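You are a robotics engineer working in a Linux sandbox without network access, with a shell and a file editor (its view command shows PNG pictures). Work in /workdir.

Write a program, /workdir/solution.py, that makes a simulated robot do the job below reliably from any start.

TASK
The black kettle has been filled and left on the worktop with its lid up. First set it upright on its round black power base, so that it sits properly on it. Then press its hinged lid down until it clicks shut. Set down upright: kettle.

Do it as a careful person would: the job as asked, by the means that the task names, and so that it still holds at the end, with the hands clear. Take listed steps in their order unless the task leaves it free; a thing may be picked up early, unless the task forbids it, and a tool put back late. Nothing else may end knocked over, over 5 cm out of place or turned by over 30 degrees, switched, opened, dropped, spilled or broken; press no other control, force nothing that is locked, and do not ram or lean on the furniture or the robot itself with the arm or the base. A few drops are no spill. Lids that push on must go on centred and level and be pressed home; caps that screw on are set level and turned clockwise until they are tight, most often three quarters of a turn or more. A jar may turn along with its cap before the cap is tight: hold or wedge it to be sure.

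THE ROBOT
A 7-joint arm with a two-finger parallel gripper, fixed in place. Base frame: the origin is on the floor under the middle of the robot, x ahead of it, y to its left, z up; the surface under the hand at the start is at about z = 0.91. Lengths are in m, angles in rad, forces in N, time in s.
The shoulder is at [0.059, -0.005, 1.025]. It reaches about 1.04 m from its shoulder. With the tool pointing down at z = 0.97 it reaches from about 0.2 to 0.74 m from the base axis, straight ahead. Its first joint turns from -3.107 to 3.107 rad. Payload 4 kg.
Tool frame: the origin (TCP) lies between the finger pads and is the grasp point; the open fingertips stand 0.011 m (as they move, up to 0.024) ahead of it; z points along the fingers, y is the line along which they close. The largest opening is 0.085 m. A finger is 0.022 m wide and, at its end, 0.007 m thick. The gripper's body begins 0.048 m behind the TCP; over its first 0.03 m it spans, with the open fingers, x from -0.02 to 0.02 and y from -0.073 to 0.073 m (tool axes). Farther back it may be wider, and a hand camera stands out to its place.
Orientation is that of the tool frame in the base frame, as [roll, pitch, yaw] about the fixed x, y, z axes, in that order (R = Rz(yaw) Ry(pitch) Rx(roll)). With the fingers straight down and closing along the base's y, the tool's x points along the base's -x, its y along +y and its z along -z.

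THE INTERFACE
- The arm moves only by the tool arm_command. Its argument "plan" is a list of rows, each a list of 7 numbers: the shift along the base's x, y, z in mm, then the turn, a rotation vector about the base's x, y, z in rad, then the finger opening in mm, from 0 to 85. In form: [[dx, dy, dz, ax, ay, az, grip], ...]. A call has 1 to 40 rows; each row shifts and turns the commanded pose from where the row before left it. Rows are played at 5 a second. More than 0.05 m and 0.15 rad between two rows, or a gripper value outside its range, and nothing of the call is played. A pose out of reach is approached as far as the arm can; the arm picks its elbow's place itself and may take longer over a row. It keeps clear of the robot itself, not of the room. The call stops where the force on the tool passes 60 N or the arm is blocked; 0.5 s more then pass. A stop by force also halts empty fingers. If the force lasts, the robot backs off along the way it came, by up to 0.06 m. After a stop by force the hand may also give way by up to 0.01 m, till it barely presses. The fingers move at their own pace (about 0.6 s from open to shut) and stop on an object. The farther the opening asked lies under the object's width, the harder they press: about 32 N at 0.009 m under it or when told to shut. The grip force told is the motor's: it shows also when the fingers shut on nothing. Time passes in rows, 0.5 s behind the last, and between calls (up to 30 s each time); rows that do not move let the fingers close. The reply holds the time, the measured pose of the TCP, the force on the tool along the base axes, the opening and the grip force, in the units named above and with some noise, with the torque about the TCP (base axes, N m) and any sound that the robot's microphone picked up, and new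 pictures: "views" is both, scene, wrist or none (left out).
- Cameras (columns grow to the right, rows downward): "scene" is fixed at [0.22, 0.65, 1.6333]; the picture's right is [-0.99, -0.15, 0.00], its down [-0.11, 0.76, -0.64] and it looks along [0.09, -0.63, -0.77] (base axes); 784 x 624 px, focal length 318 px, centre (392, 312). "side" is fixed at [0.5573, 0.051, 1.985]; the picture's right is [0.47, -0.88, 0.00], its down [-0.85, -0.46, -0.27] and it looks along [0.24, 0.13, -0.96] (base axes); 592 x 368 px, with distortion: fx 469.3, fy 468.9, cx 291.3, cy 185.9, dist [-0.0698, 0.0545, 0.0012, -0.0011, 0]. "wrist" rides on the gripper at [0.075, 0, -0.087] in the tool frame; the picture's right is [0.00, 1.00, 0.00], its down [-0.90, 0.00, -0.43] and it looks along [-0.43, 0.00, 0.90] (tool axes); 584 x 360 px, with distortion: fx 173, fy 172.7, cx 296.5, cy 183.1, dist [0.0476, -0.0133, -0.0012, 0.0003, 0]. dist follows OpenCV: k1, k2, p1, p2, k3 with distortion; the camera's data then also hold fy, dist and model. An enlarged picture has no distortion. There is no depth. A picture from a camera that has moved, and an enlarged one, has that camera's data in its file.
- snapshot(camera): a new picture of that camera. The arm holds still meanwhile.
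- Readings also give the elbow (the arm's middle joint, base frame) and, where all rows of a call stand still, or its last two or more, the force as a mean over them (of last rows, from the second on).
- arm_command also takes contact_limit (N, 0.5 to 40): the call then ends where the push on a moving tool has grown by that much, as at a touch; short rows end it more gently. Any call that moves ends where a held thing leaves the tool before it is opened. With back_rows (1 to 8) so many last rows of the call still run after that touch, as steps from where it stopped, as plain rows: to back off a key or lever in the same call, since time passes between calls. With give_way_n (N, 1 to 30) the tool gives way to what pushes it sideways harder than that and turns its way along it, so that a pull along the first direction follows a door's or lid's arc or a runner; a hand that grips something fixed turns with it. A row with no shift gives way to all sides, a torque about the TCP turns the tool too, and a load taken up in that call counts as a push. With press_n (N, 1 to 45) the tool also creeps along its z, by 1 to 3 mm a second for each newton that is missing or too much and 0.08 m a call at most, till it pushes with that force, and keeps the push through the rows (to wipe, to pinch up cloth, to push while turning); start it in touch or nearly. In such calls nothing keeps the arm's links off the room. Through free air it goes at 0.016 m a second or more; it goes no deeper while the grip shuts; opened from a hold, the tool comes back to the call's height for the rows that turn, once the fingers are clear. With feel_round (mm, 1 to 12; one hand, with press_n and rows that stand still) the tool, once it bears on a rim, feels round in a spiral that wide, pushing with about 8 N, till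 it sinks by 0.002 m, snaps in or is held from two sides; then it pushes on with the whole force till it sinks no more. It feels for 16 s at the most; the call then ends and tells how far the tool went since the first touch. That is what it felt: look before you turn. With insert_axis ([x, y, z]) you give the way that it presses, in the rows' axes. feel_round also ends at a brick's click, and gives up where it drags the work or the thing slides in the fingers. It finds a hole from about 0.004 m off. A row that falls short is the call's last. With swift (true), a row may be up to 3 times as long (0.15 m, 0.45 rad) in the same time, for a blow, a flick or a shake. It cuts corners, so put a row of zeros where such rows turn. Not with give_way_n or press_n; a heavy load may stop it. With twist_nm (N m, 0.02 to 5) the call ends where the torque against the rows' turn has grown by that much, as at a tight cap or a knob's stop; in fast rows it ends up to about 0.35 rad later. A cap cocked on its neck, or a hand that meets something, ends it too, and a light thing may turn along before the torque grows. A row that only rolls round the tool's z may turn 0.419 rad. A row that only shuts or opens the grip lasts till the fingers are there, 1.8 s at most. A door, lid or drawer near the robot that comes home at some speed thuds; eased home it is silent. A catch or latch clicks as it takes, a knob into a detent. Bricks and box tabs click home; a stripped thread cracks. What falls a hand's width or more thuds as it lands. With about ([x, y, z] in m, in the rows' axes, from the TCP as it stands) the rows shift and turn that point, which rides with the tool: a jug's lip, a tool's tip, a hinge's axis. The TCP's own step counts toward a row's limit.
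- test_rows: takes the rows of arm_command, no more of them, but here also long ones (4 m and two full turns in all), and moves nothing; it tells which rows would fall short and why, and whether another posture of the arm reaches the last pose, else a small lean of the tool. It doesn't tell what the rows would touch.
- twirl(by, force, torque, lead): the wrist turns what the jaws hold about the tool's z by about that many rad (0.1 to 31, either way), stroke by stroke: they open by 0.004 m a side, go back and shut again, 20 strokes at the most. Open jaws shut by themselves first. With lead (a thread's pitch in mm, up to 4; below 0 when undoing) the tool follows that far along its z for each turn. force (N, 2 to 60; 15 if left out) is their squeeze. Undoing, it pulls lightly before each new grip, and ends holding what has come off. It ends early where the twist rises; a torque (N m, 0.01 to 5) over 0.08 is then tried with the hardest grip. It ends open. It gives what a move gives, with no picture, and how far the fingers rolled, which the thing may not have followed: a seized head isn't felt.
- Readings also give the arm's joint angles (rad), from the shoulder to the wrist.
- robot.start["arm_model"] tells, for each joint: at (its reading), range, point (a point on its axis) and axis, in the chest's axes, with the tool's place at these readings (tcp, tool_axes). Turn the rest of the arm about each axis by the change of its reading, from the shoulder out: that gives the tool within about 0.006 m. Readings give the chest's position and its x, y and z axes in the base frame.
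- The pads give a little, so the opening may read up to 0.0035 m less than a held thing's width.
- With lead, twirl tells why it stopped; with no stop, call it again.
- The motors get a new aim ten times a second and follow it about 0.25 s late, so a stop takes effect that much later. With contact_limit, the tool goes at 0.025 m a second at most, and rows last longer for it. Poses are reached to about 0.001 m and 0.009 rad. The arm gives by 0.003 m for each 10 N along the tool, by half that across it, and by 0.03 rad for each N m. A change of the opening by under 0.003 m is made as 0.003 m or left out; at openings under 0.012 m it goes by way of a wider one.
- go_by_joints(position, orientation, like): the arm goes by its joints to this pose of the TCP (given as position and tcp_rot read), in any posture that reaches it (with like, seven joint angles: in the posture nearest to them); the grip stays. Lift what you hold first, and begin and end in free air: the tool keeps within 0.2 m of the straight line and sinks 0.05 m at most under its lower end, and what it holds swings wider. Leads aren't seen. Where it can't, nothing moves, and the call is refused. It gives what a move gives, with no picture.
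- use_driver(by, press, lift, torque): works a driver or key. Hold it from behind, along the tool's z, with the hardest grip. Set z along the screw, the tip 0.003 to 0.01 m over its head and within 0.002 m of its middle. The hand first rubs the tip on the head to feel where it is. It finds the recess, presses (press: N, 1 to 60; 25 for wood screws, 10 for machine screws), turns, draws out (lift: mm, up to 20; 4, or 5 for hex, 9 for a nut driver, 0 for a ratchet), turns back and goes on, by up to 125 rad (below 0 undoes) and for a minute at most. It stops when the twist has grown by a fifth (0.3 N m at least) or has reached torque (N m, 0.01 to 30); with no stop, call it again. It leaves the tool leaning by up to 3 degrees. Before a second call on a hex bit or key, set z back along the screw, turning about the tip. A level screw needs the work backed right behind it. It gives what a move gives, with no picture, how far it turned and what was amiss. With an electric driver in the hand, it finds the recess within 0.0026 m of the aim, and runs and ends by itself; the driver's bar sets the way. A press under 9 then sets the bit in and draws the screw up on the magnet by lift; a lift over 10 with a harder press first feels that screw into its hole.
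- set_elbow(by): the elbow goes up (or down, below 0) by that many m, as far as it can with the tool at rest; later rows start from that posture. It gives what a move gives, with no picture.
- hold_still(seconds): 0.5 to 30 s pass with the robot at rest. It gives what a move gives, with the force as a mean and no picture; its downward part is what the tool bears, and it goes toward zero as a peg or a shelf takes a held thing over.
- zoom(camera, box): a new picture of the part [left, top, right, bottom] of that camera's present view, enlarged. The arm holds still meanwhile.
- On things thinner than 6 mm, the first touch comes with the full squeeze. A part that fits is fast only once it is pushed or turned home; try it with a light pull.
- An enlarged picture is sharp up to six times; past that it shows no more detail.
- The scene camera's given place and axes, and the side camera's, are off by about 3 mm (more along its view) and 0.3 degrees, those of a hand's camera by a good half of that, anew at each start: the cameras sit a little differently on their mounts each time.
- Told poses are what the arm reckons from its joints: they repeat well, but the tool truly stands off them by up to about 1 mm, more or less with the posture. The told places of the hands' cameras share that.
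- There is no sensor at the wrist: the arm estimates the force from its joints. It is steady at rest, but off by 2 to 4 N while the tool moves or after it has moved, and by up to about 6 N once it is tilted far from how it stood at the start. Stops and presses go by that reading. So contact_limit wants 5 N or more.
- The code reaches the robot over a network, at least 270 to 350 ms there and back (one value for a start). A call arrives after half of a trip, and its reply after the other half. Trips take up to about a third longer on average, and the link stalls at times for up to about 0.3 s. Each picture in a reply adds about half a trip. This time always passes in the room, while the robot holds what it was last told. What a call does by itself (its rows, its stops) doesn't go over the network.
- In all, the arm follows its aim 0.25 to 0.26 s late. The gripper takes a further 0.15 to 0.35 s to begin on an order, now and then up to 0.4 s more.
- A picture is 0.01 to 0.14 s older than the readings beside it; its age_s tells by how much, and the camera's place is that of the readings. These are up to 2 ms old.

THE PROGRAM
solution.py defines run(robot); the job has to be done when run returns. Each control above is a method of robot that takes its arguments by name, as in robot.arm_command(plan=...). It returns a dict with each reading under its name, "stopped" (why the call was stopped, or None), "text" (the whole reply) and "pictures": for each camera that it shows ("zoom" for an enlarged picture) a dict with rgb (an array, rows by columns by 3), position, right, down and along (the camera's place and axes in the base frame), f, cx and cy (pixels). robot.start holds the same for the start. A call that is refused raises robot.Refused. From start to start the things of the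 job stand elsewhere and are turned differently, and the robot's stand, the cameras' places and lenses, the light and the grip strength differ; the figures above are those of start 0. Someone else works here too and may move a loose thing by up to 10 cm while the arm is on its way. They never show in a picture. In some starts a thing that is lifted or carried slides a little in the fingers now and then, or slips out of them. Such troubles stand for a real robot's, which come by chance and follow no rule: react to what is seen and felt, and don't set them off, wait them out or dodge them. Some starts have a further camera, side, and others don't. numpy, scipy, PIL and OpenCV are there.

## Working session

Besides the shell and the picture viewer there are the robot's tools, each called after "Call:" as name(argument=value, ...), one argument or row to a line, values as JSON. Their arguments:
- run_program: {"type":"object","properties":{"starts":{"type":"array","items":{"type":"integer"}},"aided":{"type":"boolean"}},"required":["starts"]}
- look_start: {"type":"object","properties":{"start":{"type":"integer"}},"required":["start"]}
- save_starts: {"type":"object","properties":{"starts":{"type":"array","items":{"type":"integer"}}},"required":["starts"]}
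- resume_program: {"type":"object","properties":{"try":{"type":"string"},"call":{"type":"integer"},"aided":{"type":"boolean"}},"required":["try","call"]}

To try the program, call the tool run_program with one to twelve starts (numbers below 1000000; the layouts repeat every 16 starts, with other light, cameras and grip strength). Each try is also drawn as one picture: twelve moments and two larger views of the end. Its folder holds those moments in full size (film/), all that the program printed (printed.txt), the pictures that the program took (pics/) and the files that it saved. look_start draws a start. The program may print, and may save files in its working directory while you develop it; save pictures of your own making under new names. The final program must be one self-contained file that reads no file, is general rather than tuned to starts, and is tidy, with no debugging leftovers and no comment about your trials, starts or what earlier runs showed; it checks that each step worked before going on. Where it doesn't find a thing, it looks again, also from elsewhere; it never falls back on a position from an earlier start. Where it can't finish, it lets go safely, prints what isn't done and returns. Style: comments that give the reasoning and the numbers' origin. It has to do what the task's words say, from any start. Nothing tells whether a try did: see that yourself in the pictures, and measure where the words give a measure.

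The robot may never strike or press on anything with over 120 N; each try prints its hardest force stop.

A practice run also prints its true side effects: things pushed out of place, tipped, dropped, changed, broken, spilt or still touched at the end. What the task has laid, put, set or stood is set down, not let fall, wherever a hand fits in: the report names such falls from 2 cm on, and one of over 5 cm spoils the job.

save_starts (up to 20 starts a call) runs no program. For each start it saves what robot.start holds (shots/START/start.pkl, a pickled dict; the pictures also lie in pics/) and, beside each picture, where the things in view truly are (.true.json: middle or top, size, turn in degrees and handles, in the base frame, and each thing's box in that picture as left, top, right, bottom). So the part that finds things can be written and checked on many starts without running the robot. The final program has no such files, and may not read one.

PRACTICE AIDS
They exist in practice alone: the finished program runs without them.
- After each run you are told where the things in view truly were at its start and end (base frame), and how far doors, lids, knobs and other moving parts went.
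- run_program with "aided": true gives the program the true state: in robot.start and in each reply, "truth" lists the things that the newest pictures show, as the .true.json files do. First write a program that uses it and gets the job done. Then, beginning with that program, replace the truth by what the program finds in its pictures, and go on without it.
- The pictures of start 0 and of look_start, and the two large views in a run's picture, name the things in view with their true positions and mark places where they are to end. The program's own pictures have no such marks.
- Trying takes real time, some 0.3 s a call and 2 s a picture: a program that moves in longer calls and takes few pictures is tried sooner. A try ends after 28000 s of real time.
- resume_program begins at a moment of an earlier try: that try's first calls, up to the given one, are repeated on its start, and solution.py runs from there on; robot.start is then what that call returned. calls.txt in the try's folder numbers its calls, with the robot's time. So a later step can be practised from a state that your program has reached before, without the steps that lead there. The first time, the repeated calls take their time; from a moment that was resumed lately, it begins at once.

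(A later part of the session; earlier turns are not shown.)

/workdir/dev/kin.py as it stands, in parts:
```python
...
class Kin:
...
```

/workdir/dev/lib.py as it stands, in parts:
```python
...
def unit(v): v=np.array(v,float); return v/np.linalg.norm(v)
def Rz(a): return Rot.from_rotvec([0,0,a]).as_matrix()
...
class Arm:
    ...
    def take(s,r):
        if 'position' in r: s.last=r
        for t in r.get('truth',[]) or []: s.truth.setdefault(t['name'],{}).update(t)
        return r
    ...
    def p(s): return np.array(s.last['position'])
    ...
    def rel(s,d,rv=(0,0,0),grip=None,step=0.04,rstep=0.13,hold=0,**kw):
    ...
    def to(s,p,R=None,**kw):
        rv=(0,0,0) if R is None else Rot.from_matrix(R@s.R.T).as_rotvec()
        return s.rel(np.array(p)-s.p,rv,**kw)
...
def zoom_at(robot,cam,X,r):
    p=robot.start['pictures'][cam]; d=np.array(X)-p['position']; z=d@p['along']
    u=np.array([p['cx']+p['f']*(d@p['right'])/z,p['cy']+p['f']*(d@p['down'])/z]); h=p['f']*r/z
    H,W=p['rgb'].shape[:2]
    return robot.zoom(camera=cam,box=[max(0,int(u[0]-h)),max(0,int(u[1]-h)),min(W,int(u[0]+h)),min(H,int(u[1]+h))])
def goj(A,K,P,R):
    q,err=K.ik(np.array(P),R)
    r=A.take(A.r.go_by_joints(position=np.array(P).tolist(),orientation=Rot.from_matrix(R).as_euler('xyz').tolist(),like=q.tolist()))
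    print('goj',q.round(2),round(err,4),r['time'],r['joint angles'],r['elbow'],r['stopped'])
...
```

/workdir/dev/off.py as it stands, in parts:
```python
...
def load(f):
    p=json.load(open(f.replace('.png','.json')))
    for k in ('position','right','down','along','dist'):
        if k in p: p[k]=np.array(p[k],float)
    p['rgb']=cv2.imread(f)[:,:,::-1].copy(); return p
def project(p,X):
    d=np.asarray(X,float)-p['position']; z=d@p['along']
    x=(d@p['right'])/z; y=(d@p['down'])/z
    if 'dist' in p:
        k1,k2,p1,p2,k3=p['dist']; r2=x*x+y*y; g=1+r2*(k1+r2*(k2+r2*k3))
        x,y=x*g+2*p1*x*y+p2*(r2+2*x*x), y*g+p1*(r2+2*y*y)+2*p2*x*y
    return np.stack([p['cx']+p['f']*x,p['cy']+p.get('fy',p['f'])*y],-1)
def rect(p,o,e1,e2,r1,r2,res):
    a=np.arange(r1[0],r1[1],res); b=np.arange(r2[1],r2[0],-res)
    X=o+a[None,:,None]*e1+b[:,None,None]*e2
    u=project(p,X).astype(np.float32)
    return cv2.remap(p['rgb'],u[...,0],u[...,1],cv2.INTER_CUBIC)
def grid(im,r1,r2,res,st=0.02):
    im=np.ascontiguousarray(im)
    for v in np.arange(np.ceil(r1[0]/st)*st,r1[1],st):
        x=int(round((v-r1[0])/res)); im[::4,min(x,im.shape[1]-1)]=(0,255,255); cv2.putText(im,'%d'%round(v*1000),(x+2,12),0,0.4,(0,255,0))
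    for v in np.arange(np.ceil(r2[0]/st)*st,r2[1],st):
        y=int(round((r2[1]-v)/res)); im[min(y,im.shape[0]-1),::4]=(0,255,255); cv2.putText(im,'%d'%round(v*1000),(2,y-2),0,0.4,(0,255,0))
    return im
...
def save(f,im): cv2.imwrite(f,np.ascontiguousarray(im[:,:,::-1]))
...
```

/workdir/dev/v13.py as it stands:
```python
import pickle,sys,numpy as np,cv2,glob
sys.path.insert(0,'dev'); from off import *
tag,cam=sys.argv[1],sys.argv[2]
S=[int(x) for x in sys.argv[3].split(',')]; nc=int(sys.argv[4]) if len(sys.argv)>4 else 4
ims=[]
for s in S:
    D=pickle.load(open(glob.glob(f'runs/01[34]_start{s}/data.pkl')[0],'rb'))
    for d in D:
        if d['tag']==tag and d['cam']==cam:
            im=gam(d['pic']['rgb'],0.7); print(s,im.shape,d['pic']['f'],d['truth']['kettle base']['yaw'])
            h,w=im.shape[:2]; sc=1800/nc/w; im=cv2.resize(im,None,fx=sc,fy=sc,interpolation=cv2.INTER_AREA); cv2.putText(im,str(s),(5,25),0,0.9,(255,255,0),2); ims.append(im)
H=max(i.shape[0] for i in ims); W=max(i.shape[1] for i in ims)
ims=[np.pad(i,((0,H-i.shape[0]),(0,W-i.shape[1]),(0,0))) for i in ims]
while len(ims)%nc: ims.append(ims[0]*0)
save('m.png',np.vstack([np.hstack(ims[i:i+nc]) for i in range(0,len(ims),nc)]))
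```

View /workdir/m1.png

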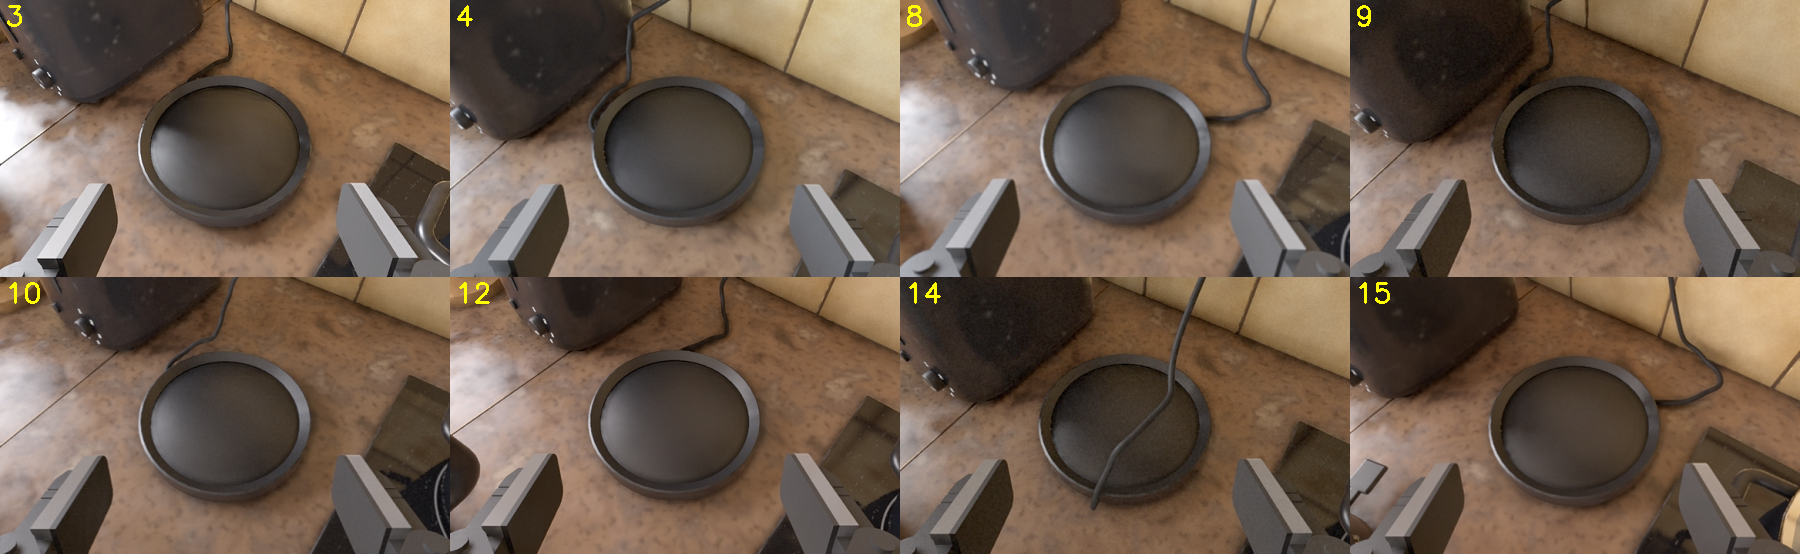

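View /workdir/m.png

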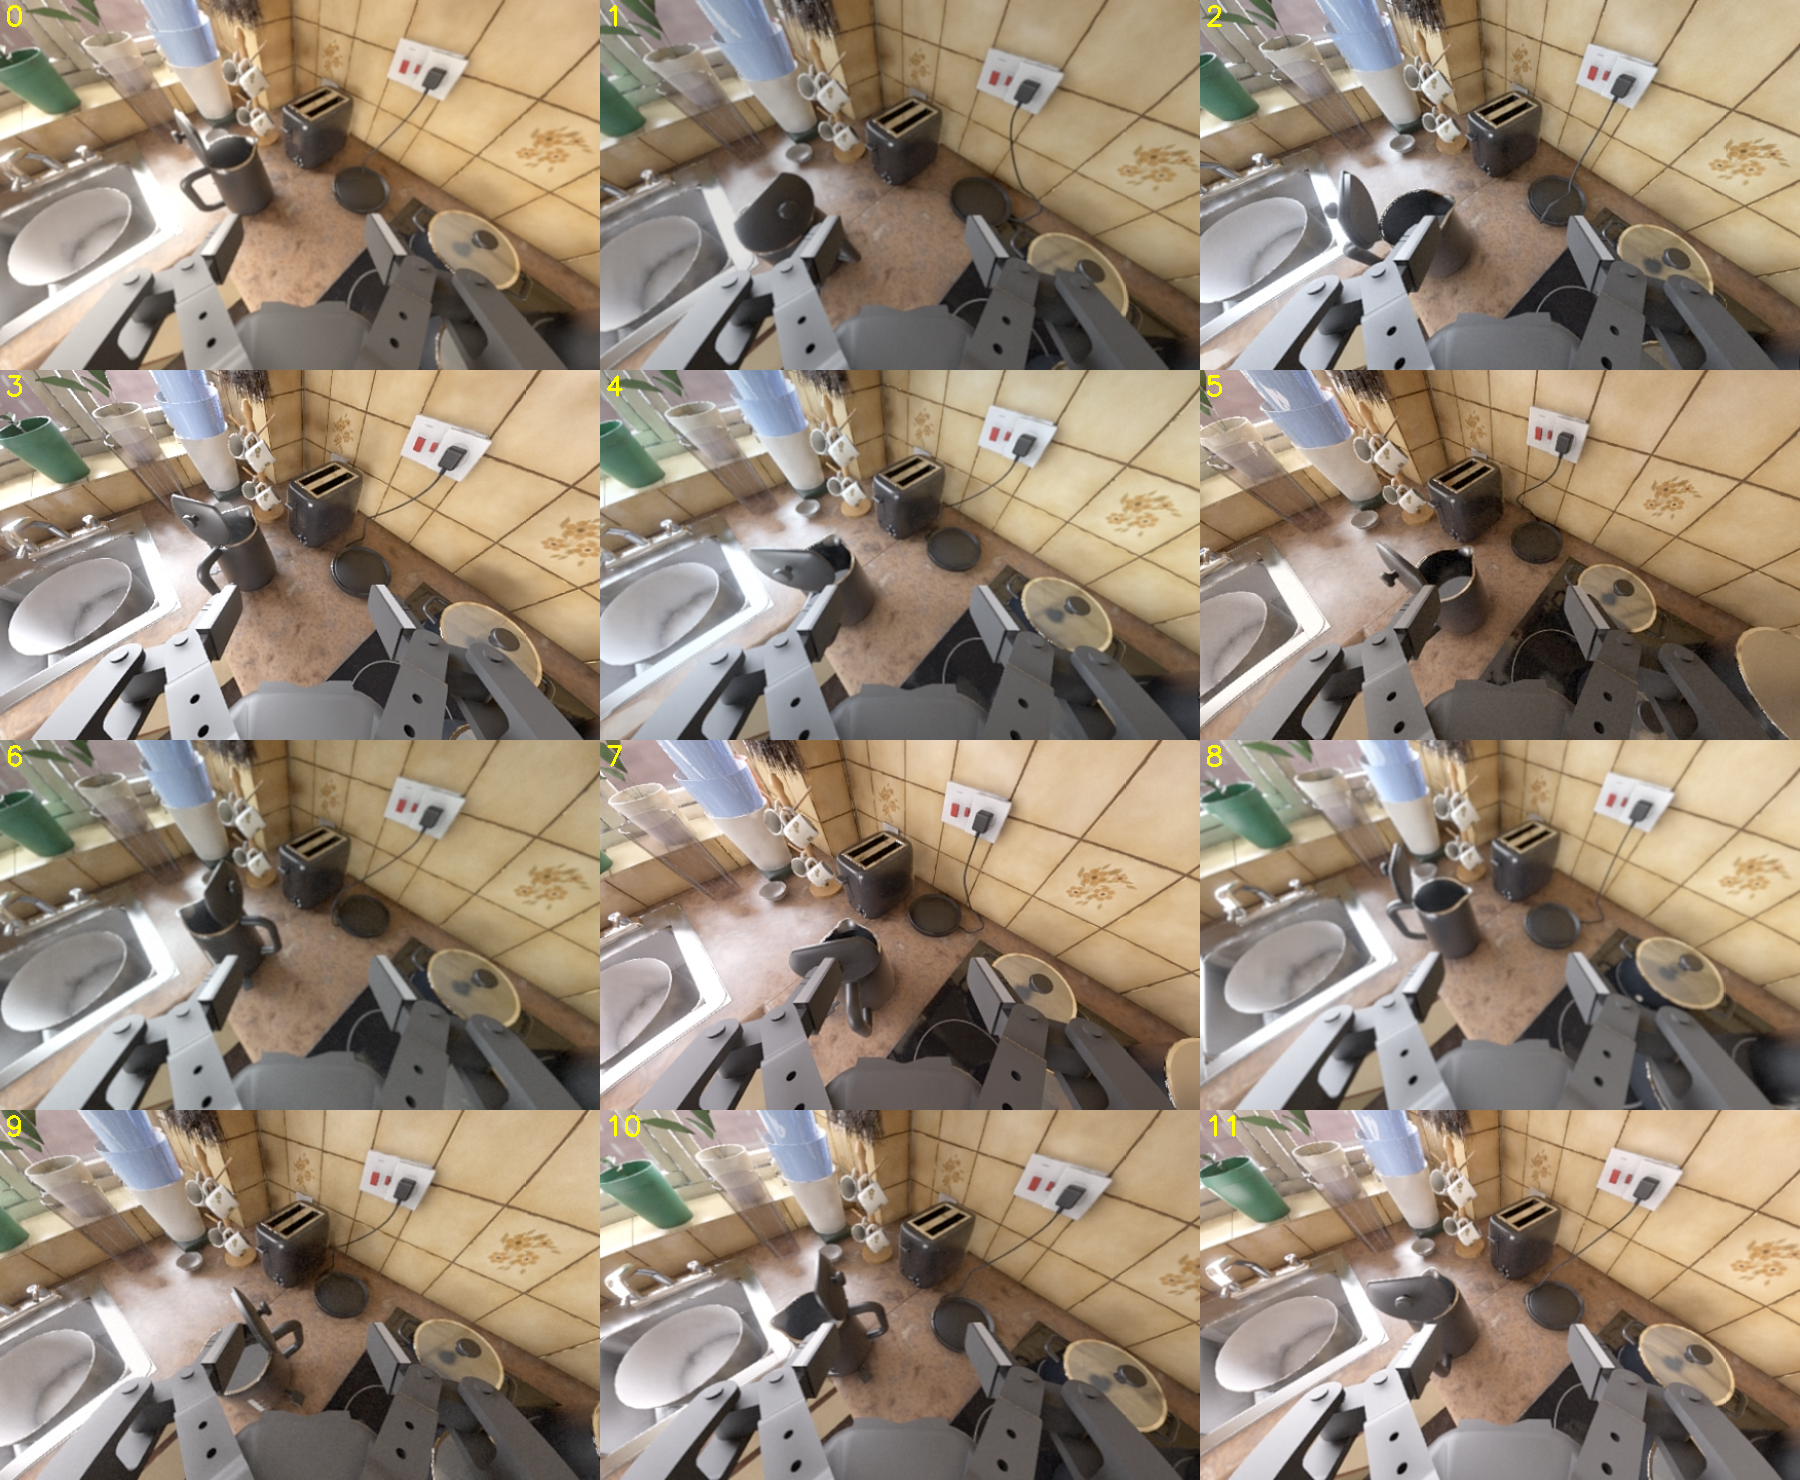

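```bash
cd /workdir; cat > dev/e7.py <<'E'
D=np.radians
def run(robot):
    A=Arm(robot); K=Kin(robot.start['arm_model']); out=[]; Z=np.array([0,0,1.])
    def keep(tag,cam,r,zoom=False):
        if r is None: return
        A.take(r); out.append(dict(tag=tag,cam=cam,zoom=zoom,pic=r['pictures']['zoom' if zoom else cam],q=A.last['joint angles'],p=A.p,R=A.R,gap=A.last['finger_gap'],truth=pickle.loads(pickle.dumps(A.truth))))
    A.rel(-0.07*unit(A.p*[1,1,0])+0.14*Z)
    cam=robot.start['pictures']['scene']; C=np.array(cam['position'])
    P=np.array([0.55,0.05,1.27]); v=unit(P-C); 
    z=unit(np.cross(Z,v)); y=v; 
    if z[0]<0: z=-z
    R=np.column_stack([np.cross(y,z),y,z])
    goj(A,K,P,R)
    for g in (85,53,0):
        A.rel([0,0,0],grip=g,hold=6); keep('side %d'%g,'scene',zoom_at(robot,'scene',P-0.12*z,0.2),True)
    R2=R@Rz(np.pi/2)
    if R2[2,0]<0: R2=R@Rz(-np.pi/2)
    A.to(P,R2,hold=3)
    for g in (0,23,39,45,53,85):
        A.rel([0,0,0],grip=g,hold=6); keep('top %d'%g,'scene',zoom_at(robot,'scene',P-0.06*z,0.13),True); keep('w %d'%g,'wrist',robot.snapshot(camera='wrist'))
    R3=R2@Rz(np.pi*0.999)
    try:
        goj(A,K,P,R3); A.rel([0,0,0],grip=53,hold=6); keep('under','scene',zoom_at(robot,'scene',P-0.12*z,0.2),True)
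    except Exception as e: print(e)
    pickle.dump(out,open('data.pkl','wb'))
E
cat dev/lib.py dev/kin.py dev/e7.py > solution.py
python3 - <<'E'
import pickle,numpy as np
np.set_printoptions(precision=3,suppress=True,linewidth=200)
for i in list(range(0,32,1)):
    s=pickle.load(open(f'shots/{i}/start.pkl','rb')); P=s['pictures']
    print(i,[ (k,np.round(p['position'],2).tolist(),p['rgb'].shape[1],round(p['f'])) for k,p in P.items() if k!='wrist'],P['wrist']['rgb'].shape[:2],round(P['wrist']['f']),np.round(s['position'],2))
E
```

```text
0 [('scene', [0.22, 0.65, 1.63], 784, 318), ('side', [0.56, 0.05, 1.98], 592, 469)] (360, 584) 173 [0.49 0.09 1.13]
1 [('scene', [0.22, 0.65, 1.79], 784, 302), ('side', [0.53, 0.22, 2.01], 592, 343)] (360, 584) 173 [0.49 0.08 1.13]
2 [('scene', [0.22, 0.65, 1.63], 784, 330), ('side', [0.66, 0.3, 1.98], 592, 441)] (360, 584) 173 [0.49 0.1  1.13]
3 [('scene', [0.22, 0.65, 1.79], 784, 316), ('side', [0.66, 0.21, 1.98], 592, 355)] (360, 584) 173 [ 0.49 -0.11  1.13]
4 [('scene', [0.22, 0.65, 1.79], 784, 402), ('side', [0.66, 0.27, 1.99], 592, 415)] (360, 584) 173 [0.49 0.07 1.13]
5 [('scene', [0.05, 0.65, 1.63], 784, 303), ('side', [0.39, -0.04, 2.09], 592, 469)] (360, 584) 173 [0.49 0.1  1.13]
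6 [('scene', [0.05, 0.5, 1.63], 784, 305), ('side', [0.5, 0.18, 1.97], 592, 469)] (360, 584) 173 [0.49 0.07 1.13]
7 [('scene', [0.22, 0.65, 1.79], 784, 321), ('side', [0.59, 0.18, 1.99], 592, 469)] (360, 584) 173 [0.5  0.02 1.13]
8 [('scene', [0.05, 0.65, 1.79], 784, 378), ('side', [0.62, 0.3, 1.95], 592, 402)] (360, 584) 173 [0.49 0.08 1.13]
9 [('scene', [0.4, 0.5, 1.63], 784, 402), ('side', [0.47, 0.24, 1.96], 592, 469)] (360, 584) 173 [0.37 0.   1.13]
10 [('scene', [0.4, 0.5, 1.79], 784, 395), ('side', [0.83, 0.19, 1.94], 592, 469)] (360, 584) 173 [0.49 0.08 1.13]
11 [('scene', [0.22, 0.65, 1.79], 784, 389), ('side', [0.66, 0.02, 1.99], 592, 387)] (360, 584) 173 [0.49 0.08 1.13]
12 [('scene', [0.22, 0.5, 1.63], 784, 321), ('side', [0.63, 0.16, 1.97], 592, 469)] (360, 584) 173 [0.49 0.1  1.13]
13 [('scene', [0.05, 0.65, 1.63], 784, 314), ('side', [0.41, 0.18, 1.95], 592, 469)] (360, 584) 173 [0.37 0.01 1.13]
14 [('scene', [0.22, 0.5, 1.79], 784, 364), ('side', [0.63, 0.17, 1.99], 592, 394)] (360, 584) 173 [0.49 0.06 1.13]
15 [('scene', [0.05, -0.5, 1.63], 784, 397), ('side', [0.4, 0.17, 1.91], 592, 469)] (360, 584) 173 [0.37 0.04 1.13]
16 [('scene', [0.22, 0.65, 1.63], 784, 353), ('side', [0.78, 0.29, 1.97], 592, 397)] (360, 584) 173 [0.49 0.09 1.13]
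17 [('scene', [0.4, 0.5, 1.79], 784, 398), ('side', [0.35, 0.21, 1.97], 592, 469)] (360, 584) 173 [0.49 0.08 1.13]
18 [('scene', [0.05, 0.65, 1.79], 784, 337), ('side', [0.75, 0.35, 1.95], 592, 469)] (360, 584) 173 [0.49 0.09 1.13]
19 [('scene', [0.4, 0.65, 1.79], 784, 312), ('side', [0.67, 0.22, 1.98], 592, 385)] (360, 584) 173 [ 0.49 -0.11  1.13]
20 [('scene', [0.22, 0.65, 1.79], 784, 366), ('side', [0.69, 0.2, 2.01], 592, 469)] (360, 584) 173 [0.49 0.07 1.13]
21 [('scene', [0.05, 0.65, 1.63], 784, 381), ('side', [0.44, -0.04, 2.09], 592, 469)] (360, 584) 173 [0.49 0.1  1.13]
22 [('scene', [0.4, 0.5, 1.79], 784, 369), ('side', [0.44, 0.14, 1.95], 592, 469)] (360, 584) 173 [0.49 0.07 1.13]
23 [('scene', [0.4, 0.5, 1.79], 784, 397), ('side', [0.56, 0.27, 1.96], 592, 469)] (360, 584) 173 [0.5  0.02 1.13]
24 [('scene', [0.05, 0.65, 1.63], 784, 379), ('side', [0.45, 0.22, 1.93], 592, 469)] (360, 584) 173 [0.49 0.08 1.13]
25 [('scene', [0.4, 0.65, 1.79], 784, 381), ('side', [0.68, 0.21, 1.98], 592, 469)] (360, 584) 173 [0.5  0.01 1.13]
26 [('scene', [0.22, 0.65, 1.63], 784, 321), ('side', [0.62, 0.16, 1.98], 592, 442)] (360, 584) 173 [0.49 0.08 1.13]
27 [('scene', [0.22, 0.65, 1.79], 784, 299), ('side', [0.61, 0.19, 1.98], 592, 415)] (360, 584) 173 [0.49 0.09 1.13]
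28 [('scene', [0.22, 0.5, 1.63], 784, 382), ('side', [0.65, 0.18, 1.97], 592, 469)] (360, 584) 173 [0.49 0.1  1.13]
29 [('scene', [0.05, 0.65, 1.63], 784, 387), ('side', [0.63, 0.29, 1.96], 592, 439)] (360, 584) 173 [0.37 0.01 1.13]
30 [('scene', [0.05, 0.65, 1.63], 784, 353), ('side', [0.65, 0.19, 1.98], 592, 405)] (360, 584) 173 [0.49 0.06 1.13]
31 [('scene', [0.05, 0.65, 1.79], 784, 297), ('side', [0.54, 0.11, 1.96], 592, 469)] (360, 584) 173 [0.37 0.03 1.13]
```

Call:
run_program(
  starts=[3],
  aided=true,
)

```text
start 3: the program ran to its end; ended at 68 s after 30 calls; force stops 0; side effects: none; picture: runs/015_start3/film.png
truly, at the start (base frame, m): kettle middle [0.744, 0.271, 1.008], turned 166.0 degrees; kettle base top [0.805, -0.08, 0.927], turned -67.0 degrees; kettle lid middle [0.723, 0.276, 1.166], turned to 81.9 degrees (shut 0.0, open 82.0); pan lid middle [0.403, -0.233, 1.021], turned -135.0 degrees; pan lid middle [0.608, -0.29, 1.031], turned -135.0 degrees; saucepan middle [0.387, -0.287, 0.967], turned -107.0 degrees; hob power key middle [0.332, -0.028, 0.916], slid to -0.0 (shut 0.0, open 0.002); stew pan middle [0.608, -0.29, 0.964], turned -135.0 degrees; hob minus key middle [0.303, -0.056, 0.916], slid to -0.0 (shut 0.0, open 0.002); hob plus key middle [0.275, -0.084, 0.916], slid to -0.0 (shut 0.0, open 0.002); hob one zone key middle [0.233, -0.127, 0.916], slid to -0.0 (shut 0.0, open 0.002); hob two zone key middle [0.204, -0.155, 0.916], slid to -0.0 (shut 0.0, open 0.002); hob three zone key middle [0.176, -0.183, 0.916], slid to -0.0 (shut 0.0, open 0.002); kettle base middle [0.805, -0.08, 0.921], turned -67.0 degrees; dryer dial middle [0.336, -0.008, 0.762], turned to 0.0 degrees (shut 0.0, open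 300.0); hob four zone key middle [0.148, -0.211, 0.916], slid to -0.0 (shut 0.0, open 0.002)
truly, at the end (base frame, m): kettle middle [0.744, 0.271, 1.008], turned 166.0 degrees; kettle base top [0.805, -0.08, 0.927], turned -67.0 degrees; kettle lid middle [0.723, 0.276, 1.166], turned to 81.9 degrees (shut 0.0, open 82.0); pan lid middle [0.403, -0.233, 1.021], turned -135.0 degrees; hob power key middle [0.332, -0.028, 0.916], slid to -0.0 (shut 0.0, open 0.002); pan lid middle [0.608, -0.29, 1.031], turned -135.0 degrees; hob minus key middle [0.303, -0.056, 0.916], slid to -0.0 (shut 0.0, open 0.002)
truly, parts that move: kettle lid turns from 0 (shut) to 82 (open) degrees: 81.9 at the start, 81.9 to 81.9 on the way, 81.9 at the end; hob power key slides from 0 (shut) to 2 (open) mm: -0 at the start, -0 to -0 on the way, -0 at the end; hob minus key slides from 0 (shut) to 2 (open) mm: -0 at the start, -0 to -0 on the way, -0 at the end; hob plus key slides from 0 (shut) to 2 (open) mm: -0 at the start, -0 to -0 on the way, -0 at the end; hob one zone key slides from 0 (shut) to 2 (open) mm: -0 at the start, -0 to -0 on the way, -0 at the end; hob two zone key slides from 0 (shut) to 2 (open) mm: -0 at the start, -0 to -0 on the way, -0 at the end; hob three zone key slides from 0 (shut) to 2 (open) mm: -0 at the start, -0 to -0 on the way, -0 at the end; dryer dial turns from 0 (shut) to 300 (open) degrees: 0 at the start, 0 to 0 on the way, 0 at the end
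goj [-0.43 -0.05 -0.    2.21 -1.96  1.05  1.62] 0.0 15.2 [-0.429, -0.049, 0.002, 2.21, -1.958, 1.054, 1.609] [0.0391, 0.0041, 1.445] None
goj [-0.43 -0.05 -0.    2.21 -1.96  1.05  0.05] 0.0 63.5 [-0.511, -0.047, -0.079, 2.211, -1.967, 1.058, 0.051] [0.04, 0.0051, 1.4448] None
```

```bash
cd /workdir; cat > dev/vg.py <<'E'
import pickle,sys,numpy as np,cv2
sys.path.insert(0,'dev'); from off import *
D={d['tag']:d for d in pickle.load(open('runs/015_start3/data.pkl','rb'))}
def P(d):
    p=dict(d['pic']); 
    for k in('position','right','down','along'): p[k]=np.array(p[k])
    return p
ims=[]
for t in('side 53','side 0'):
    d=D[t]; r1=(-0.34,0.04); r2=(-0.10,0.13); res=0.38/900
    ims.append(grid(gam(rect(P(d),d['p'],d['R'][:,2],d['R'][:,0],r1,r2,res)),r1,r2,res))
row1=np.hstack(ims); ims=[]
for t in('top 0','top 45','top 85'):
    d=D[t]; r1=(-0.16,0.04); r2=(-0.09,0.09); res=0.2/600
    ims.append(grid(gam(rect(P(d),d['p'],d['R'][:,2],d['R'][:,1],r1,r2,res)),r1,r2,res))
row2=np.hstack(ims); W=min(row1.shape[1],row2.shape[1])
save('m.png',np.vstack([row1[:,:W],row2[:,:W]]))
E
python3 dev/vg.py
```

```text
(no output)
```

View /workdir/m.png

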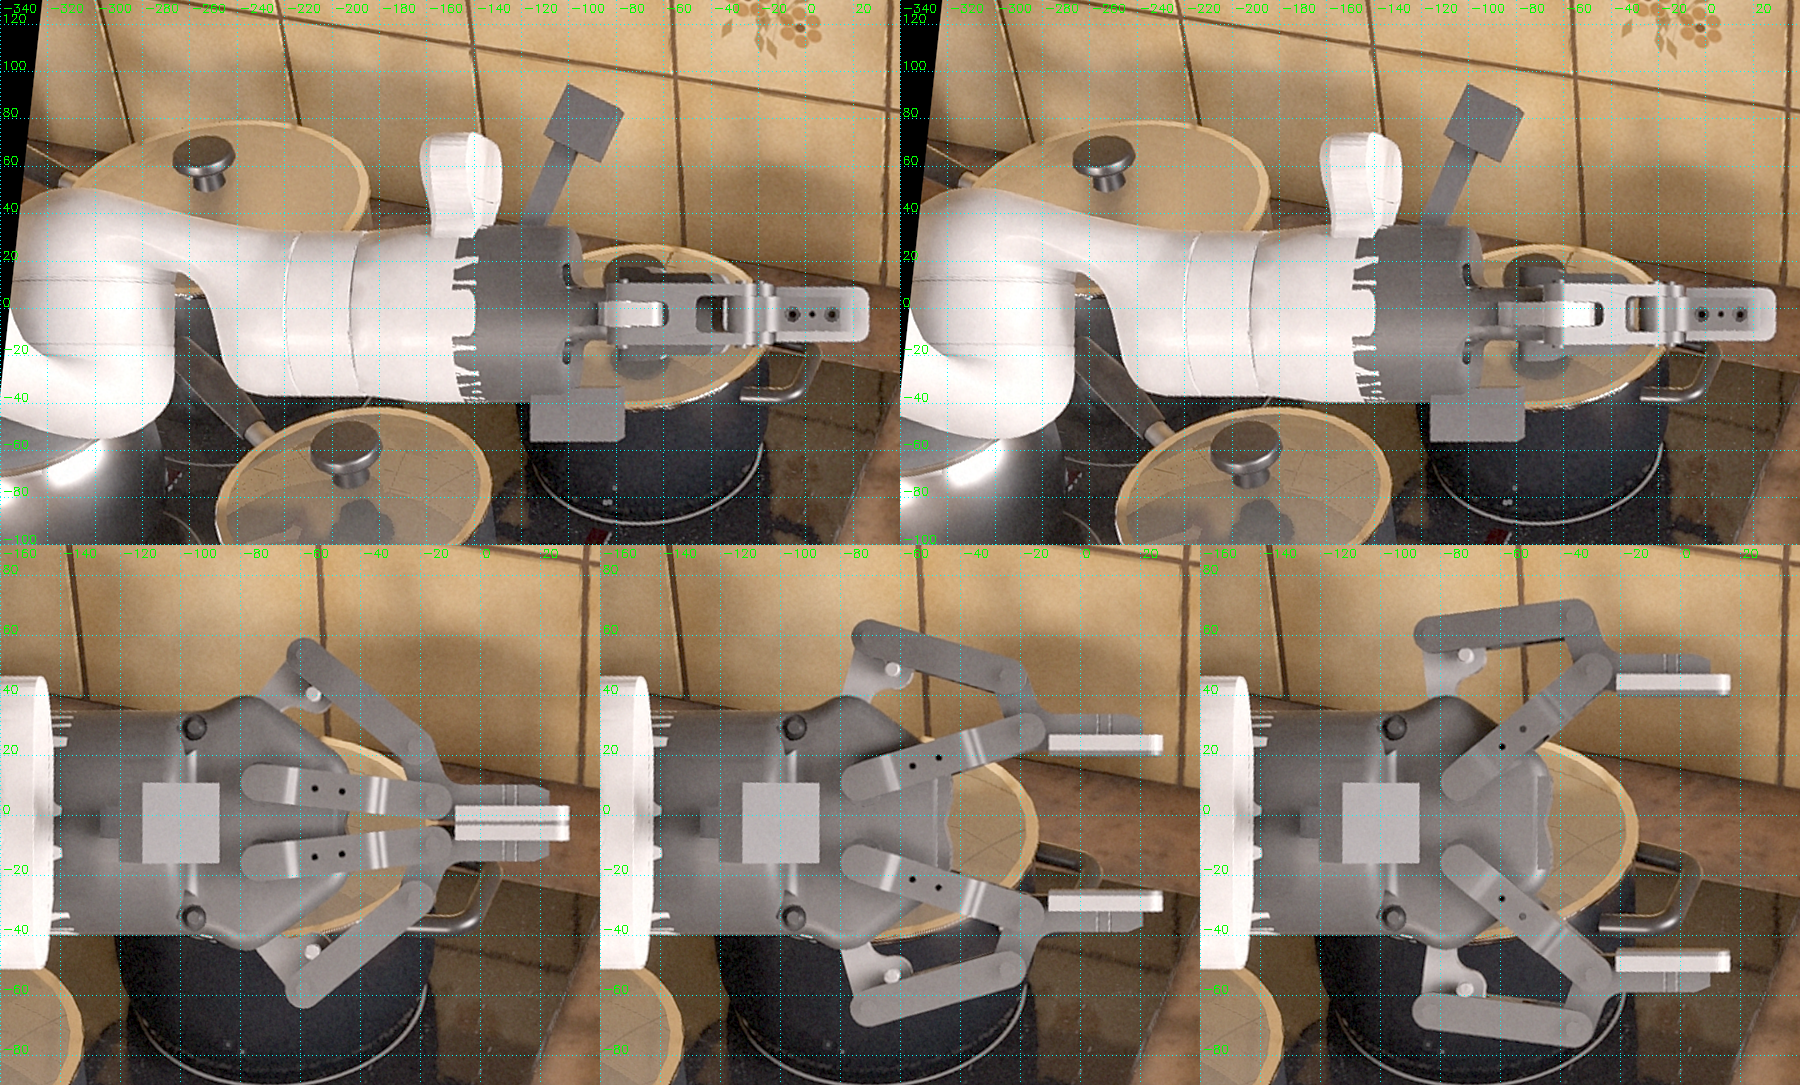

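```bash
cd /workdir; python3 dev/v13.py 'up b' scene 2,13,14,0 4; cp m.png m1.png;  python3 dev/v13.py 'up b' side 2,13,14,0 4; python3 -c "
import cv2,numpy as np
a=cv2.imread('m1.png');b=cv2.imread('m.png');w=min(a.shape[1],b.shape[1]);cv2.imwrite('m.png',np.vstack([a[:,:w],b[:,:w]]))"; tail -qn1 runs/013_start{2,13,0,11,6}/printed.txt
```

```text
2 (624, 784, 3) 2481.7 55.0
13 (624, 784, 3) 2649.0 52.0
14 (624, 784, 3) 2292.9 58.0
0 (624, 784, 3) 2284.1 0.0
2 (373, 592, 3) 1329.4 55.0
13 (373, 592, 3) 1434.6 52.0
14 (373, 592, 3) 1327.8 58.0
0 (373, 592, 3) 1306.8 0.0
{'name': 'kettle cord', 'centre': [0.819, -0.138, 1.03], 'corners': [[0.938, -0.211, 1.163], [0.938, -0.211, 1.17], [0.716, -0.065, 0.936], [0.716, -0.065, 0.929]], 'top_z': 1.17} [0.805, -0.117, 0.927]
{'name': 'kettle cord', 'centre': [0.868, -0.204, 1.018], 'corners': [[0.973, -0.246, 1.163], [0.973, -0.246, 1.17], [0.787, -0.148, 0.936], [0.782, -0.177, 0.973]], 'top_z': 1.17} [0.887, -0.221, 0.927]
{'name': 'kettle cord', 'centre': [0.928, -0.173, 1.001], 'corners': [[0.973, -0.246, 1.163], [0.841, -0.06, 0.918], [0.841, -0.06, 0.918], [0.973, -0.246, 1.163]], 'top_z': 1.17} [0.841, -0.134, 0.927]
{'name': 'kettle cord', 'centre': [0.907, -0.116, 1.027], 'corners': [[0.973, -0.246, 1.17], [0.836, 0.006, 0.924], [0.821, -0.005, 0.916], [0.973, -0.246, 1.163]], 'top_z': 1.17} [0.824, -0.093, 0.927]
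{'name': 'kettle cord', 'centre': [0.921, -0.127, 1.033], 'corners': [[0.974, -0.244, 1.141], [0.874, -0.042, 0.973], [0.849, -0.05, 0.933], [0.973, -0.246, 1.163]], 'top_z': 1.17} [0.9, -0.153, 0.927]
```

View /workdir/m.png

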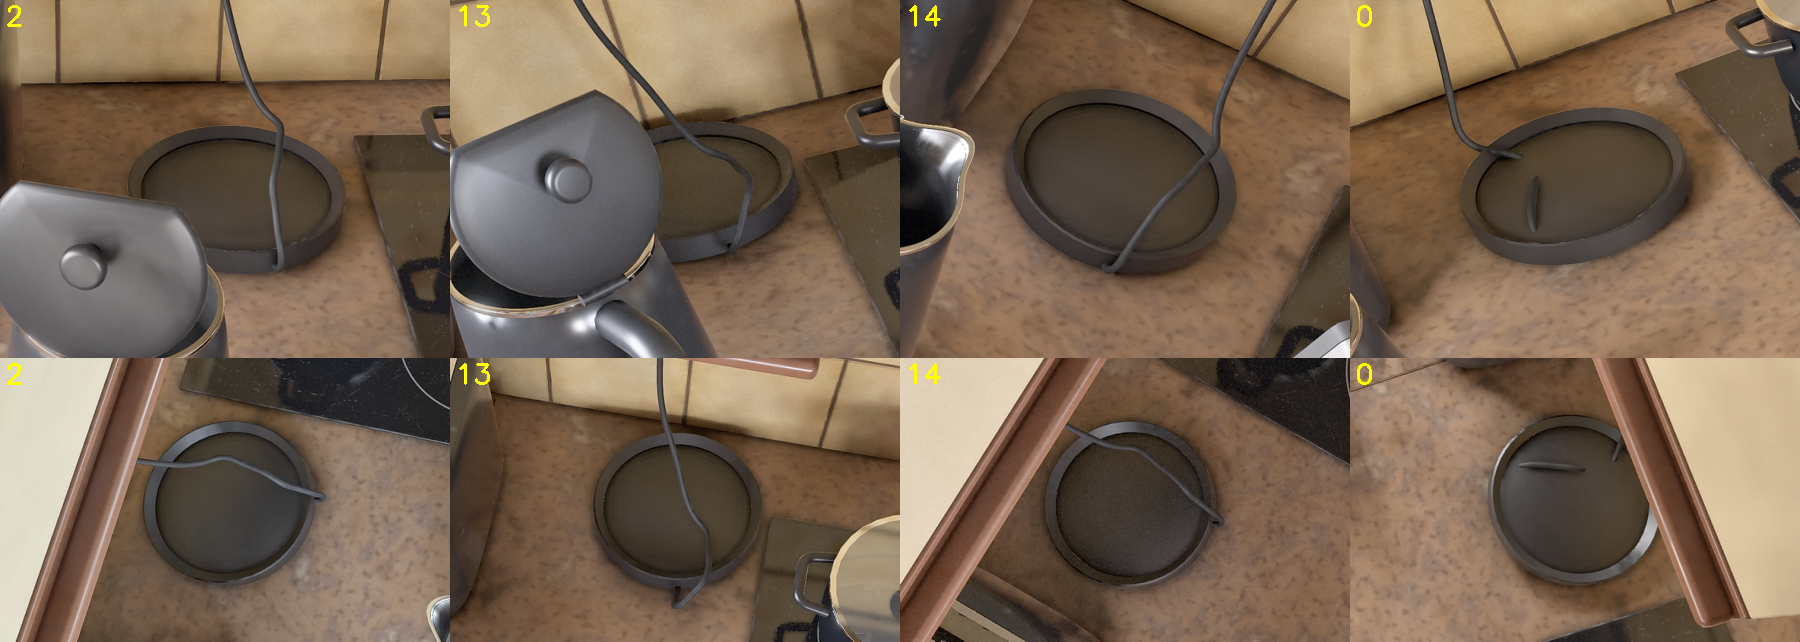

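```bash
cd /workdir; cat > dev/tri.py <<'E'
import pickle,sys,numpy as np,glob
sys.path.insert(0,'dev'); from off import *
np.set_printoptions(precision=3,suppress=True)
S={14:(900,[(1220,522),(1200,507),(1170,483),(1140,453),(1105,442),(1068,425)],[(1107,270),(1135,238),(1158,203),(1185,178),(1213,153),(1218,110),(1240,55),(1268,0)]),
2:(0,[(323,497),(290,487),(250,470),(225,459),(185,464),(138,462)],[(277,268),(277,225),(273,180),(280,128),(262,100),(245,55),(228,0)]),
13:(450,[(678,605),(705,575),(707,528),(688,495),(678,450),(663,400),(661,358)],[(735,252),(743,215),(749,180),(735,158),(700,145),(650,85),(577,0)])}
for s,(ox,a,b) in S.items():
    D=pickle.load(open(glob.glob(f'runs/01[34]_start{s}/data.pkl')[0],'rb'))
    g=lambda c:{k:(np.array(v) if k in('position','right','down','along') else v) for k,v in [d for d in D if d['tag']=='up b' and d['cam']==c][0]['pic'].items()}
    ps,pc=g('side'),g('scene'); T=D[-1]['truth']; B=np.array(T['kettle base']['top']); plug=np.array(T['kettle plug']['centre'])-[0.007,-0.007,0.03]
    a=(np.array(a)-[ox,358])*592/450; b=(np.array(b)-[ox,0])*784/450
    bb=np.vstack([np.linspace(b[i],b[i+1],40) for i in range(len(b)-1)]); out=[]
    for u in a:
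        r=ps['along']+ps['right']*(u[0]-ps['cx'])/ps['f']+ps['down']*(u[1]-ps['cy'])/ps['f']
        z=np.arange(0.91,1.12,0.001); X=ps['position']+((z-ps['position'][2])/r[2])[:,None]*r
        d=np.linalg.norm(project(pc,X)[:,None]-bb[None],axis=2).min(1); out.append(X[d.argmin()])
    out=np.array(out+[plug]); print(s,B); print(out-B); print('len',np.linalg.norm(np.diff(out,axis=0),axis=1).sum(),'direct',np.linalg.norm(out[0]-out[-1]))
E
python3 dev/tri.py; cat runs/012_start14/printed.txt | cut -c1-230 | head -30
```

```text
14 [ 0.823 -0.149  0.927]
[[-0.096  0.064  0.074]
 [-0.083  0.049  0.09 ]
 [-0.071  0.044  0.172]
 [-0.035 -0.026  0.07 ]
 [ 0.009 -0.07   0.005]
 [ 0.047 -0.106 -0.016]
 [ 0.115 -0.133  0.243]]
len 0.6537889627448907 direct 0.33504063741615214
2 [ 0.805 -0.117  0.927]
[[-0.087  0.044 -0.016]
 [-0.062  0.015 -0.017]
 [-0.049  0.037  0.135]
 [-0.029 -0.008  0.083]
 [-0.005  0.013  0.166]
 [ 0.033 -0.019  0.152]
 [ 0.133 -0.095  0.243]]
len 0.5606394813258556 direct 0.3670970796707835
13 [ 0.887 -0.221  0.927]
[[-0.1    0.066  0.   ]
 [-0.109  0.044  0.058]
 [-0.06   0.005  0.04 ]
 [-0.031  0.011  0.069]
 [ 0.     0.003  0.102]
 [ 0.033  0.001  0.142]
 [ 0.083 -0.032  0.128]
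 [ 0.087 -0.026  0.243]]
len 0.4436253225907843 direct 0.3199335807301618
goj [-0.24 -0.03  0.    2.37  0.2  -0.33 -0.16] 0.0 9.4 [-0.353, -0.03, -0.105, 2.368, 0.201, -0.34, -0.161] [0.046, -0.0001, 1.4448] None
at t 25.0 foot-base mm [-103.4  296.8  -17. ] lean(out,side) 0.1 -0.1 yaw 108.0 F [1.9, -0.3, -1.8] gap 0.0531 0.0 lid 81.9 b [ 0.823 -0.149  0.927] None
shut t 28.5 foot-base mm [-104.2  296.   -14.9] lean(out,side) 1.9 0.3 yaw 107.0 F [1.0, 2.2, -0.5] gap 0.0435 15.7 lid 82.0 b [ 0.823 -0.149  0.927] None
lift t 30.9 foot-base mm [-102.6  297.4   -0.1] lean(out,side) 1.6 -0.5 yaw 109.0 F [1.3, 0.7, -14.9] gap 0.0444 18.7 lid 81.9 b [ 0.823 -0.149  0.927] None
way t 34.0 foot-base mm [-156.5  154.2   -2.1] lean(out,side) 1.6 -0.8 yaw 101.0 F [0.1, -0.2, -15.1] gap 0.0444 19.4 lid 81.9 b [ 0.823 -0.149  0.927] None
over (0, 0) t 42.5 foot-base mm [-8.8 16.7 20.8] lean(out,side) 3.0 -1.1 yaw 101.0 F [0.7, -1.3, -14.0] gap 0.0444 24.9 lid 81.9 b [ 0.83  -0.166  0.927] None
STOP stopped in row 11: the force on the tool changed by as much as was asked; the commanded pose now lies on the row's line, as far along as the tool got
down t 47.8 foot-base mm [-6.7 13.8 12. ] lean(out,side) 4.8 -1.2 yaw 102.0 F [1.0, 0.4, -7.8] gap 0.0435 15.0 lid 81.9 b [ 0.83  -0.166  0.927] None
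open t 50.8 foot-base mm [-11.5   6.7   6.9] lean(out,side) 4.2 -4.6 yaw 103.0 F [2.3, -2.3, -2.1] gap 0.0531 0.6 lid 81.9 b [ 0.834 -0.164  0.927] None
STOP stopped in row 3: the held thing left the tool; the commanded pose is now the measured one
over (0.003, 0) t 60.2 foot-base mm [-6.8  8.7 19.7] lean(out,side) 2.5 -3.8 yaw 102.0 F [0.3, -0.1, -13.9] gap 0.0432 18.3 lid 81.9 b [ 0.834 -0.159  0.927] None
down t 63.6 foot-base mm [-3.8  5.   6.2] lean(out,side) 4.9 -3.3 yaw 103.0 F [0.2, 1.0, -4.1] gap 0.042 15.4 lid 81.9 b [ 0.834 -0.159  0.927] None
open t 68.3 foot-base mm [-2.5  7.1  4.4] lean(out,side) 3.7 -2.9 yaw 103.0 F [1.4, -0.5, -1.1] gap 0.0536 0.0 lid 81.8 b [ 0.834 -0.159  0.927] None
STOP stopped in row 6: the held thing left the tool; the commanded pose is now the measured one
STOP stopped in row 3: the held thing left the tool; the commanded pose is now the measured one
STOP stopped in row 3: the held thing left the tool; the commanded pose is now the measured one
over (0, 0.005) t 77.8 foot-base mm [-5.8 10.4  9.1] lean(out,side) 4.7 -3.4 yaw 104.0 F [1.9, 0.0, -13.4] gap 0.038 11.3 lid 82.0 b [ 0.834 -0.149  0.927] None
down t 81.2 foot-base mm [-5.7  5.6  6.9] lean(out,side) 5.9 -2.8 yaw 104.0 F [1.2, -2.3, -0.4] gap 0.0403 1.4 lid 82.0 b [ 0.834 -0.149  0.927] None
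open t 83.8 foot-base mm [-6.4  6.7  4.2] lean(out,side) 3.5 -2.4 yaw 104.0 F [1.2, -1.4, -1.9] gap 0.0536 0.5 lid 82.0 b [ 0.834 -0.149  0.927] None
over (-0.007, 0) t 93.9 foot-base mm [-8.   2.  11.5] lean(out,side) -3.6 -9.3 yaw 109.0 F [0.8, 0.2, -12.0] gap 0.042 16.3 lid 81.8 b [ 0.833 -0.144  0.927] None
STOP stopped in row 12: the held thing left the tool; the commanded pose is now the measured one
down t 97.5 foot-base mm [ 5.3 -1.6 -1.1] lean(out,side) -0.2 0.0 yaw 102.0 F [1.4, -1.0, -0.1] gap 0.0397 0.0 lid 82.0 b [ 0.834 -0.144  0.927] None
open t 100.1 foot-base mm [ 5.3 -1.6 -1.1] lean(out,side) -0.2 0.0 yaw 102.0 F [1.5, -0.9, 0.1] gap 0.0536 0.1 lid 82.0 b [ 0.834 -0.144  0.927] None
over (0, -0.01) t 109.5 foot-base mm [ 6.  -0.5 -1. ] lean(out,side) 0.0 0.2 yaw 104.0 F [0.9, -0.6, -0.2] gap 0.0397 0.0 lid 81.9 b [ 0.835 -0.144  0.927] None
down t 112.9 foot-base mm [ 6.  -0.5 -1. ] lean(out,side) 0.0 0.2 yaw 104.0 F [0.6, -1.2, 0.1] gap 0.0397 0.1 lid 81.9 b [ 0.835 -0.144  0.927] None
open t 115.5 foot-base mm [ 6.1 -0.5 -1. ] lean(out,side) 0.0 0.1 yaw 104.0 F [-0.9, 1.5, 0.2] gap 0.0536 0.0 lid 81.9 b [ 0.835 -0.144  0.927] None
over (0, 0) t 124.9 foot-base mm [ 6.1 -0.5 -1. ] lean(out,side) 0.0 0.1 yaw 104.0 F [0.1, -1.3, -0.7] gap 0.0397 0.1 lid 81.9 b [ 0.835 -0.144  0.927] None
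down t 130.4 foot-base mm [ 6.1 -0.5 -1. ] lean(out,side) 0.0 0.1 yaw 104.0 F [0.7, -1.0, -0.5] gap 0.0397 0.0 lid 81.9 b [ 0.835 -0.144  0.927] None
open t 133.0 foot-base mm [ 6.1 -0.5 -1. ] lean(out,side) 0.0 0.1 yaw 104.0 F [0.7, -0.9, -0.4] gap 0.0536 0.1 lid 81.9 b [ 0.835 -0.144  0.927] None
free t 149.3 foot-base mm [ 6.1 -0.5 -1. ] lean(out,side) 0.0 0.1 yaw 104.0 F [2.2, -0.7, -1.1] gap 0.0536 0.1 lid 81.9 b [ 0.835 -0.144  0.927] None
```

```bash
cd /workdir; ls runs/012_start14/pics | grep png | tr '\n' ' '; cat runs/012_start14/calls.txt | cut -c1-90 | grep -n zoom | head -40
```

```text
000_scene.png 000_side.png 000_wrist.png 003_wrist.png 004_zoom.png 005_wrist.png 006_zoom.png 009_wrist.png 010_zoom.png 011_wrist.png 013_scene.png 013_wrist.png 014_scene.png 015_scene.png 015_wrist.png 016_scene.png 017_scene.png 018_scene.png 019_scene.png 020_zoom.png 021_zoom.png 022_wrist.png 023_scene.png 024_scene.png 025_zoom.png 026_zoom.png 028_scene.png 029_scene.png 030_scene.png 031_scene.png 032_scene.png 033_zoom.png 034_zoom.png 036_scene.png 037_scene.png 038_scene.png 039_scene.png 040_scene.png 041_zoom.png 042_zoom.png 044_scene.png 045_scene.png 046_scene.png 047_scene.png 048_scene.png 049_zoom.png 050_zoom.png 052_scene.png 053_scene.png 054_scene.png 055_scene.png 056_scene.png 057_zoom.png 058_zoom.png 060_scene.png 061_scene.png 062_scene.png 063_zoom.png 064_zoom.png 065_wrist.png 066_scene.png 067_scene.png 068_zoom.png 069_zoom.png 071_scene.png 072_scene.png 075_scene.png 075_wrist.png 076_scene.png 076_wrist.png 077_zoom.png 078_zoom.png 080_scene.png 081_scene.png 082_scene.png 083_scene.png 084_scene.png 085_scene.png 085_wrist.png 086_zoom.png 087_zoom.png 088_scene.png 089_scene.png 090_scene.png 091_scene.png 092_scene.png 092_wrist.png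 093_zoom.png 094_zoom.png 095_scene.png 095_wrist.png 096_zoom.png 097_zoom.png 3:3 10.9 s zoom
5:5 13.5 s zoom
8:8 19.8 s zoom
17:17 43.0 s zoom
18:18 43.5 s zoom
22:22 51.4 s zoom
23:23 51.9 s zoom
30:30 68.8 s zoom
31:31 69.3 s zoom
38:38 84.3 s zoom
39:39 84.8 s zoom
46:46 100.6 s zoom
47:47 101.1 s zoom
54:54 116.0 s zoom
55:55 116.5 s zoom
60:60 125.4 s zoom
61:61 125.9 s zoom
65:65 133.5 s zoom
66:66 134.0 s zoom
74:74 151.9 s zoom
75:75 152.4 s zoom
83:83 165.6 s zoom
84:84 166.1 s zoom
90:90 180.2 s zoom
91:91 180.7 s zoom
93:93 183.3 s zoom
94:94 183.8 s zoom
```

```bash
cd /workdir; cat > dev/mos.py <<'E'
import sys,cv2,numpy as np
def mosaic(ims,nc,W=1800,g=0.7,out='/workdir/m.png',labels=None):
    w=W//nc; L=[]
    for i,im in enumerate(ims):
        im=(255*(im/255.)**g).astype(np.uint8); sc=w/im.shape[1]
        if im.shape[0]*sc>w: sc=w/im.shape[0]
        im=cv2.resize(im,None,fx=sc,fy=sc,interpolation=cv2.INTER_AREA if sc<1 else cv2.INTER_CUBIC)
        if labels: cv2.putText(im,str(labels[i]),(4,18),0,0.6,(0,255,255),2)
        L.append(im)
    while len(L)%nc: L.append(L[0][:1]*0)
    rows=[]
    for i in range(0,len(L),nc):
        H=max(x.shape[0] for x in L[i:i+nc]); rows.append(np.hstack([np.pad(x[:,:w],((0,H-x.shape[0]),(0,max(0,w-x.shape[1])),(0,0))) for x in L[i:i+nc]]))
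    cv2.imwrite(out,np.vstack(rows))
if __name__=='__main__':
    nc=int(sys.argv[1]); fs=sys.argv[2:]
    mosaic([cv2.imread(f) for f in fs],nc,labels=[f.split('/')[-3][4:]+' '+f.split('/')[-1][:-4] if f.count('/')>1 else f for f in fs])
E
python3 dev/mos.py 4 runs/012_start14/pics/{011_wrist,013_wrist,022_wrist,065_wrist,020_zoom,021_zoom,068_zoom,069_zoom,075_wrist,076_wrist,085_wrist,095_wrist}.png
```

```text
(no output)
```

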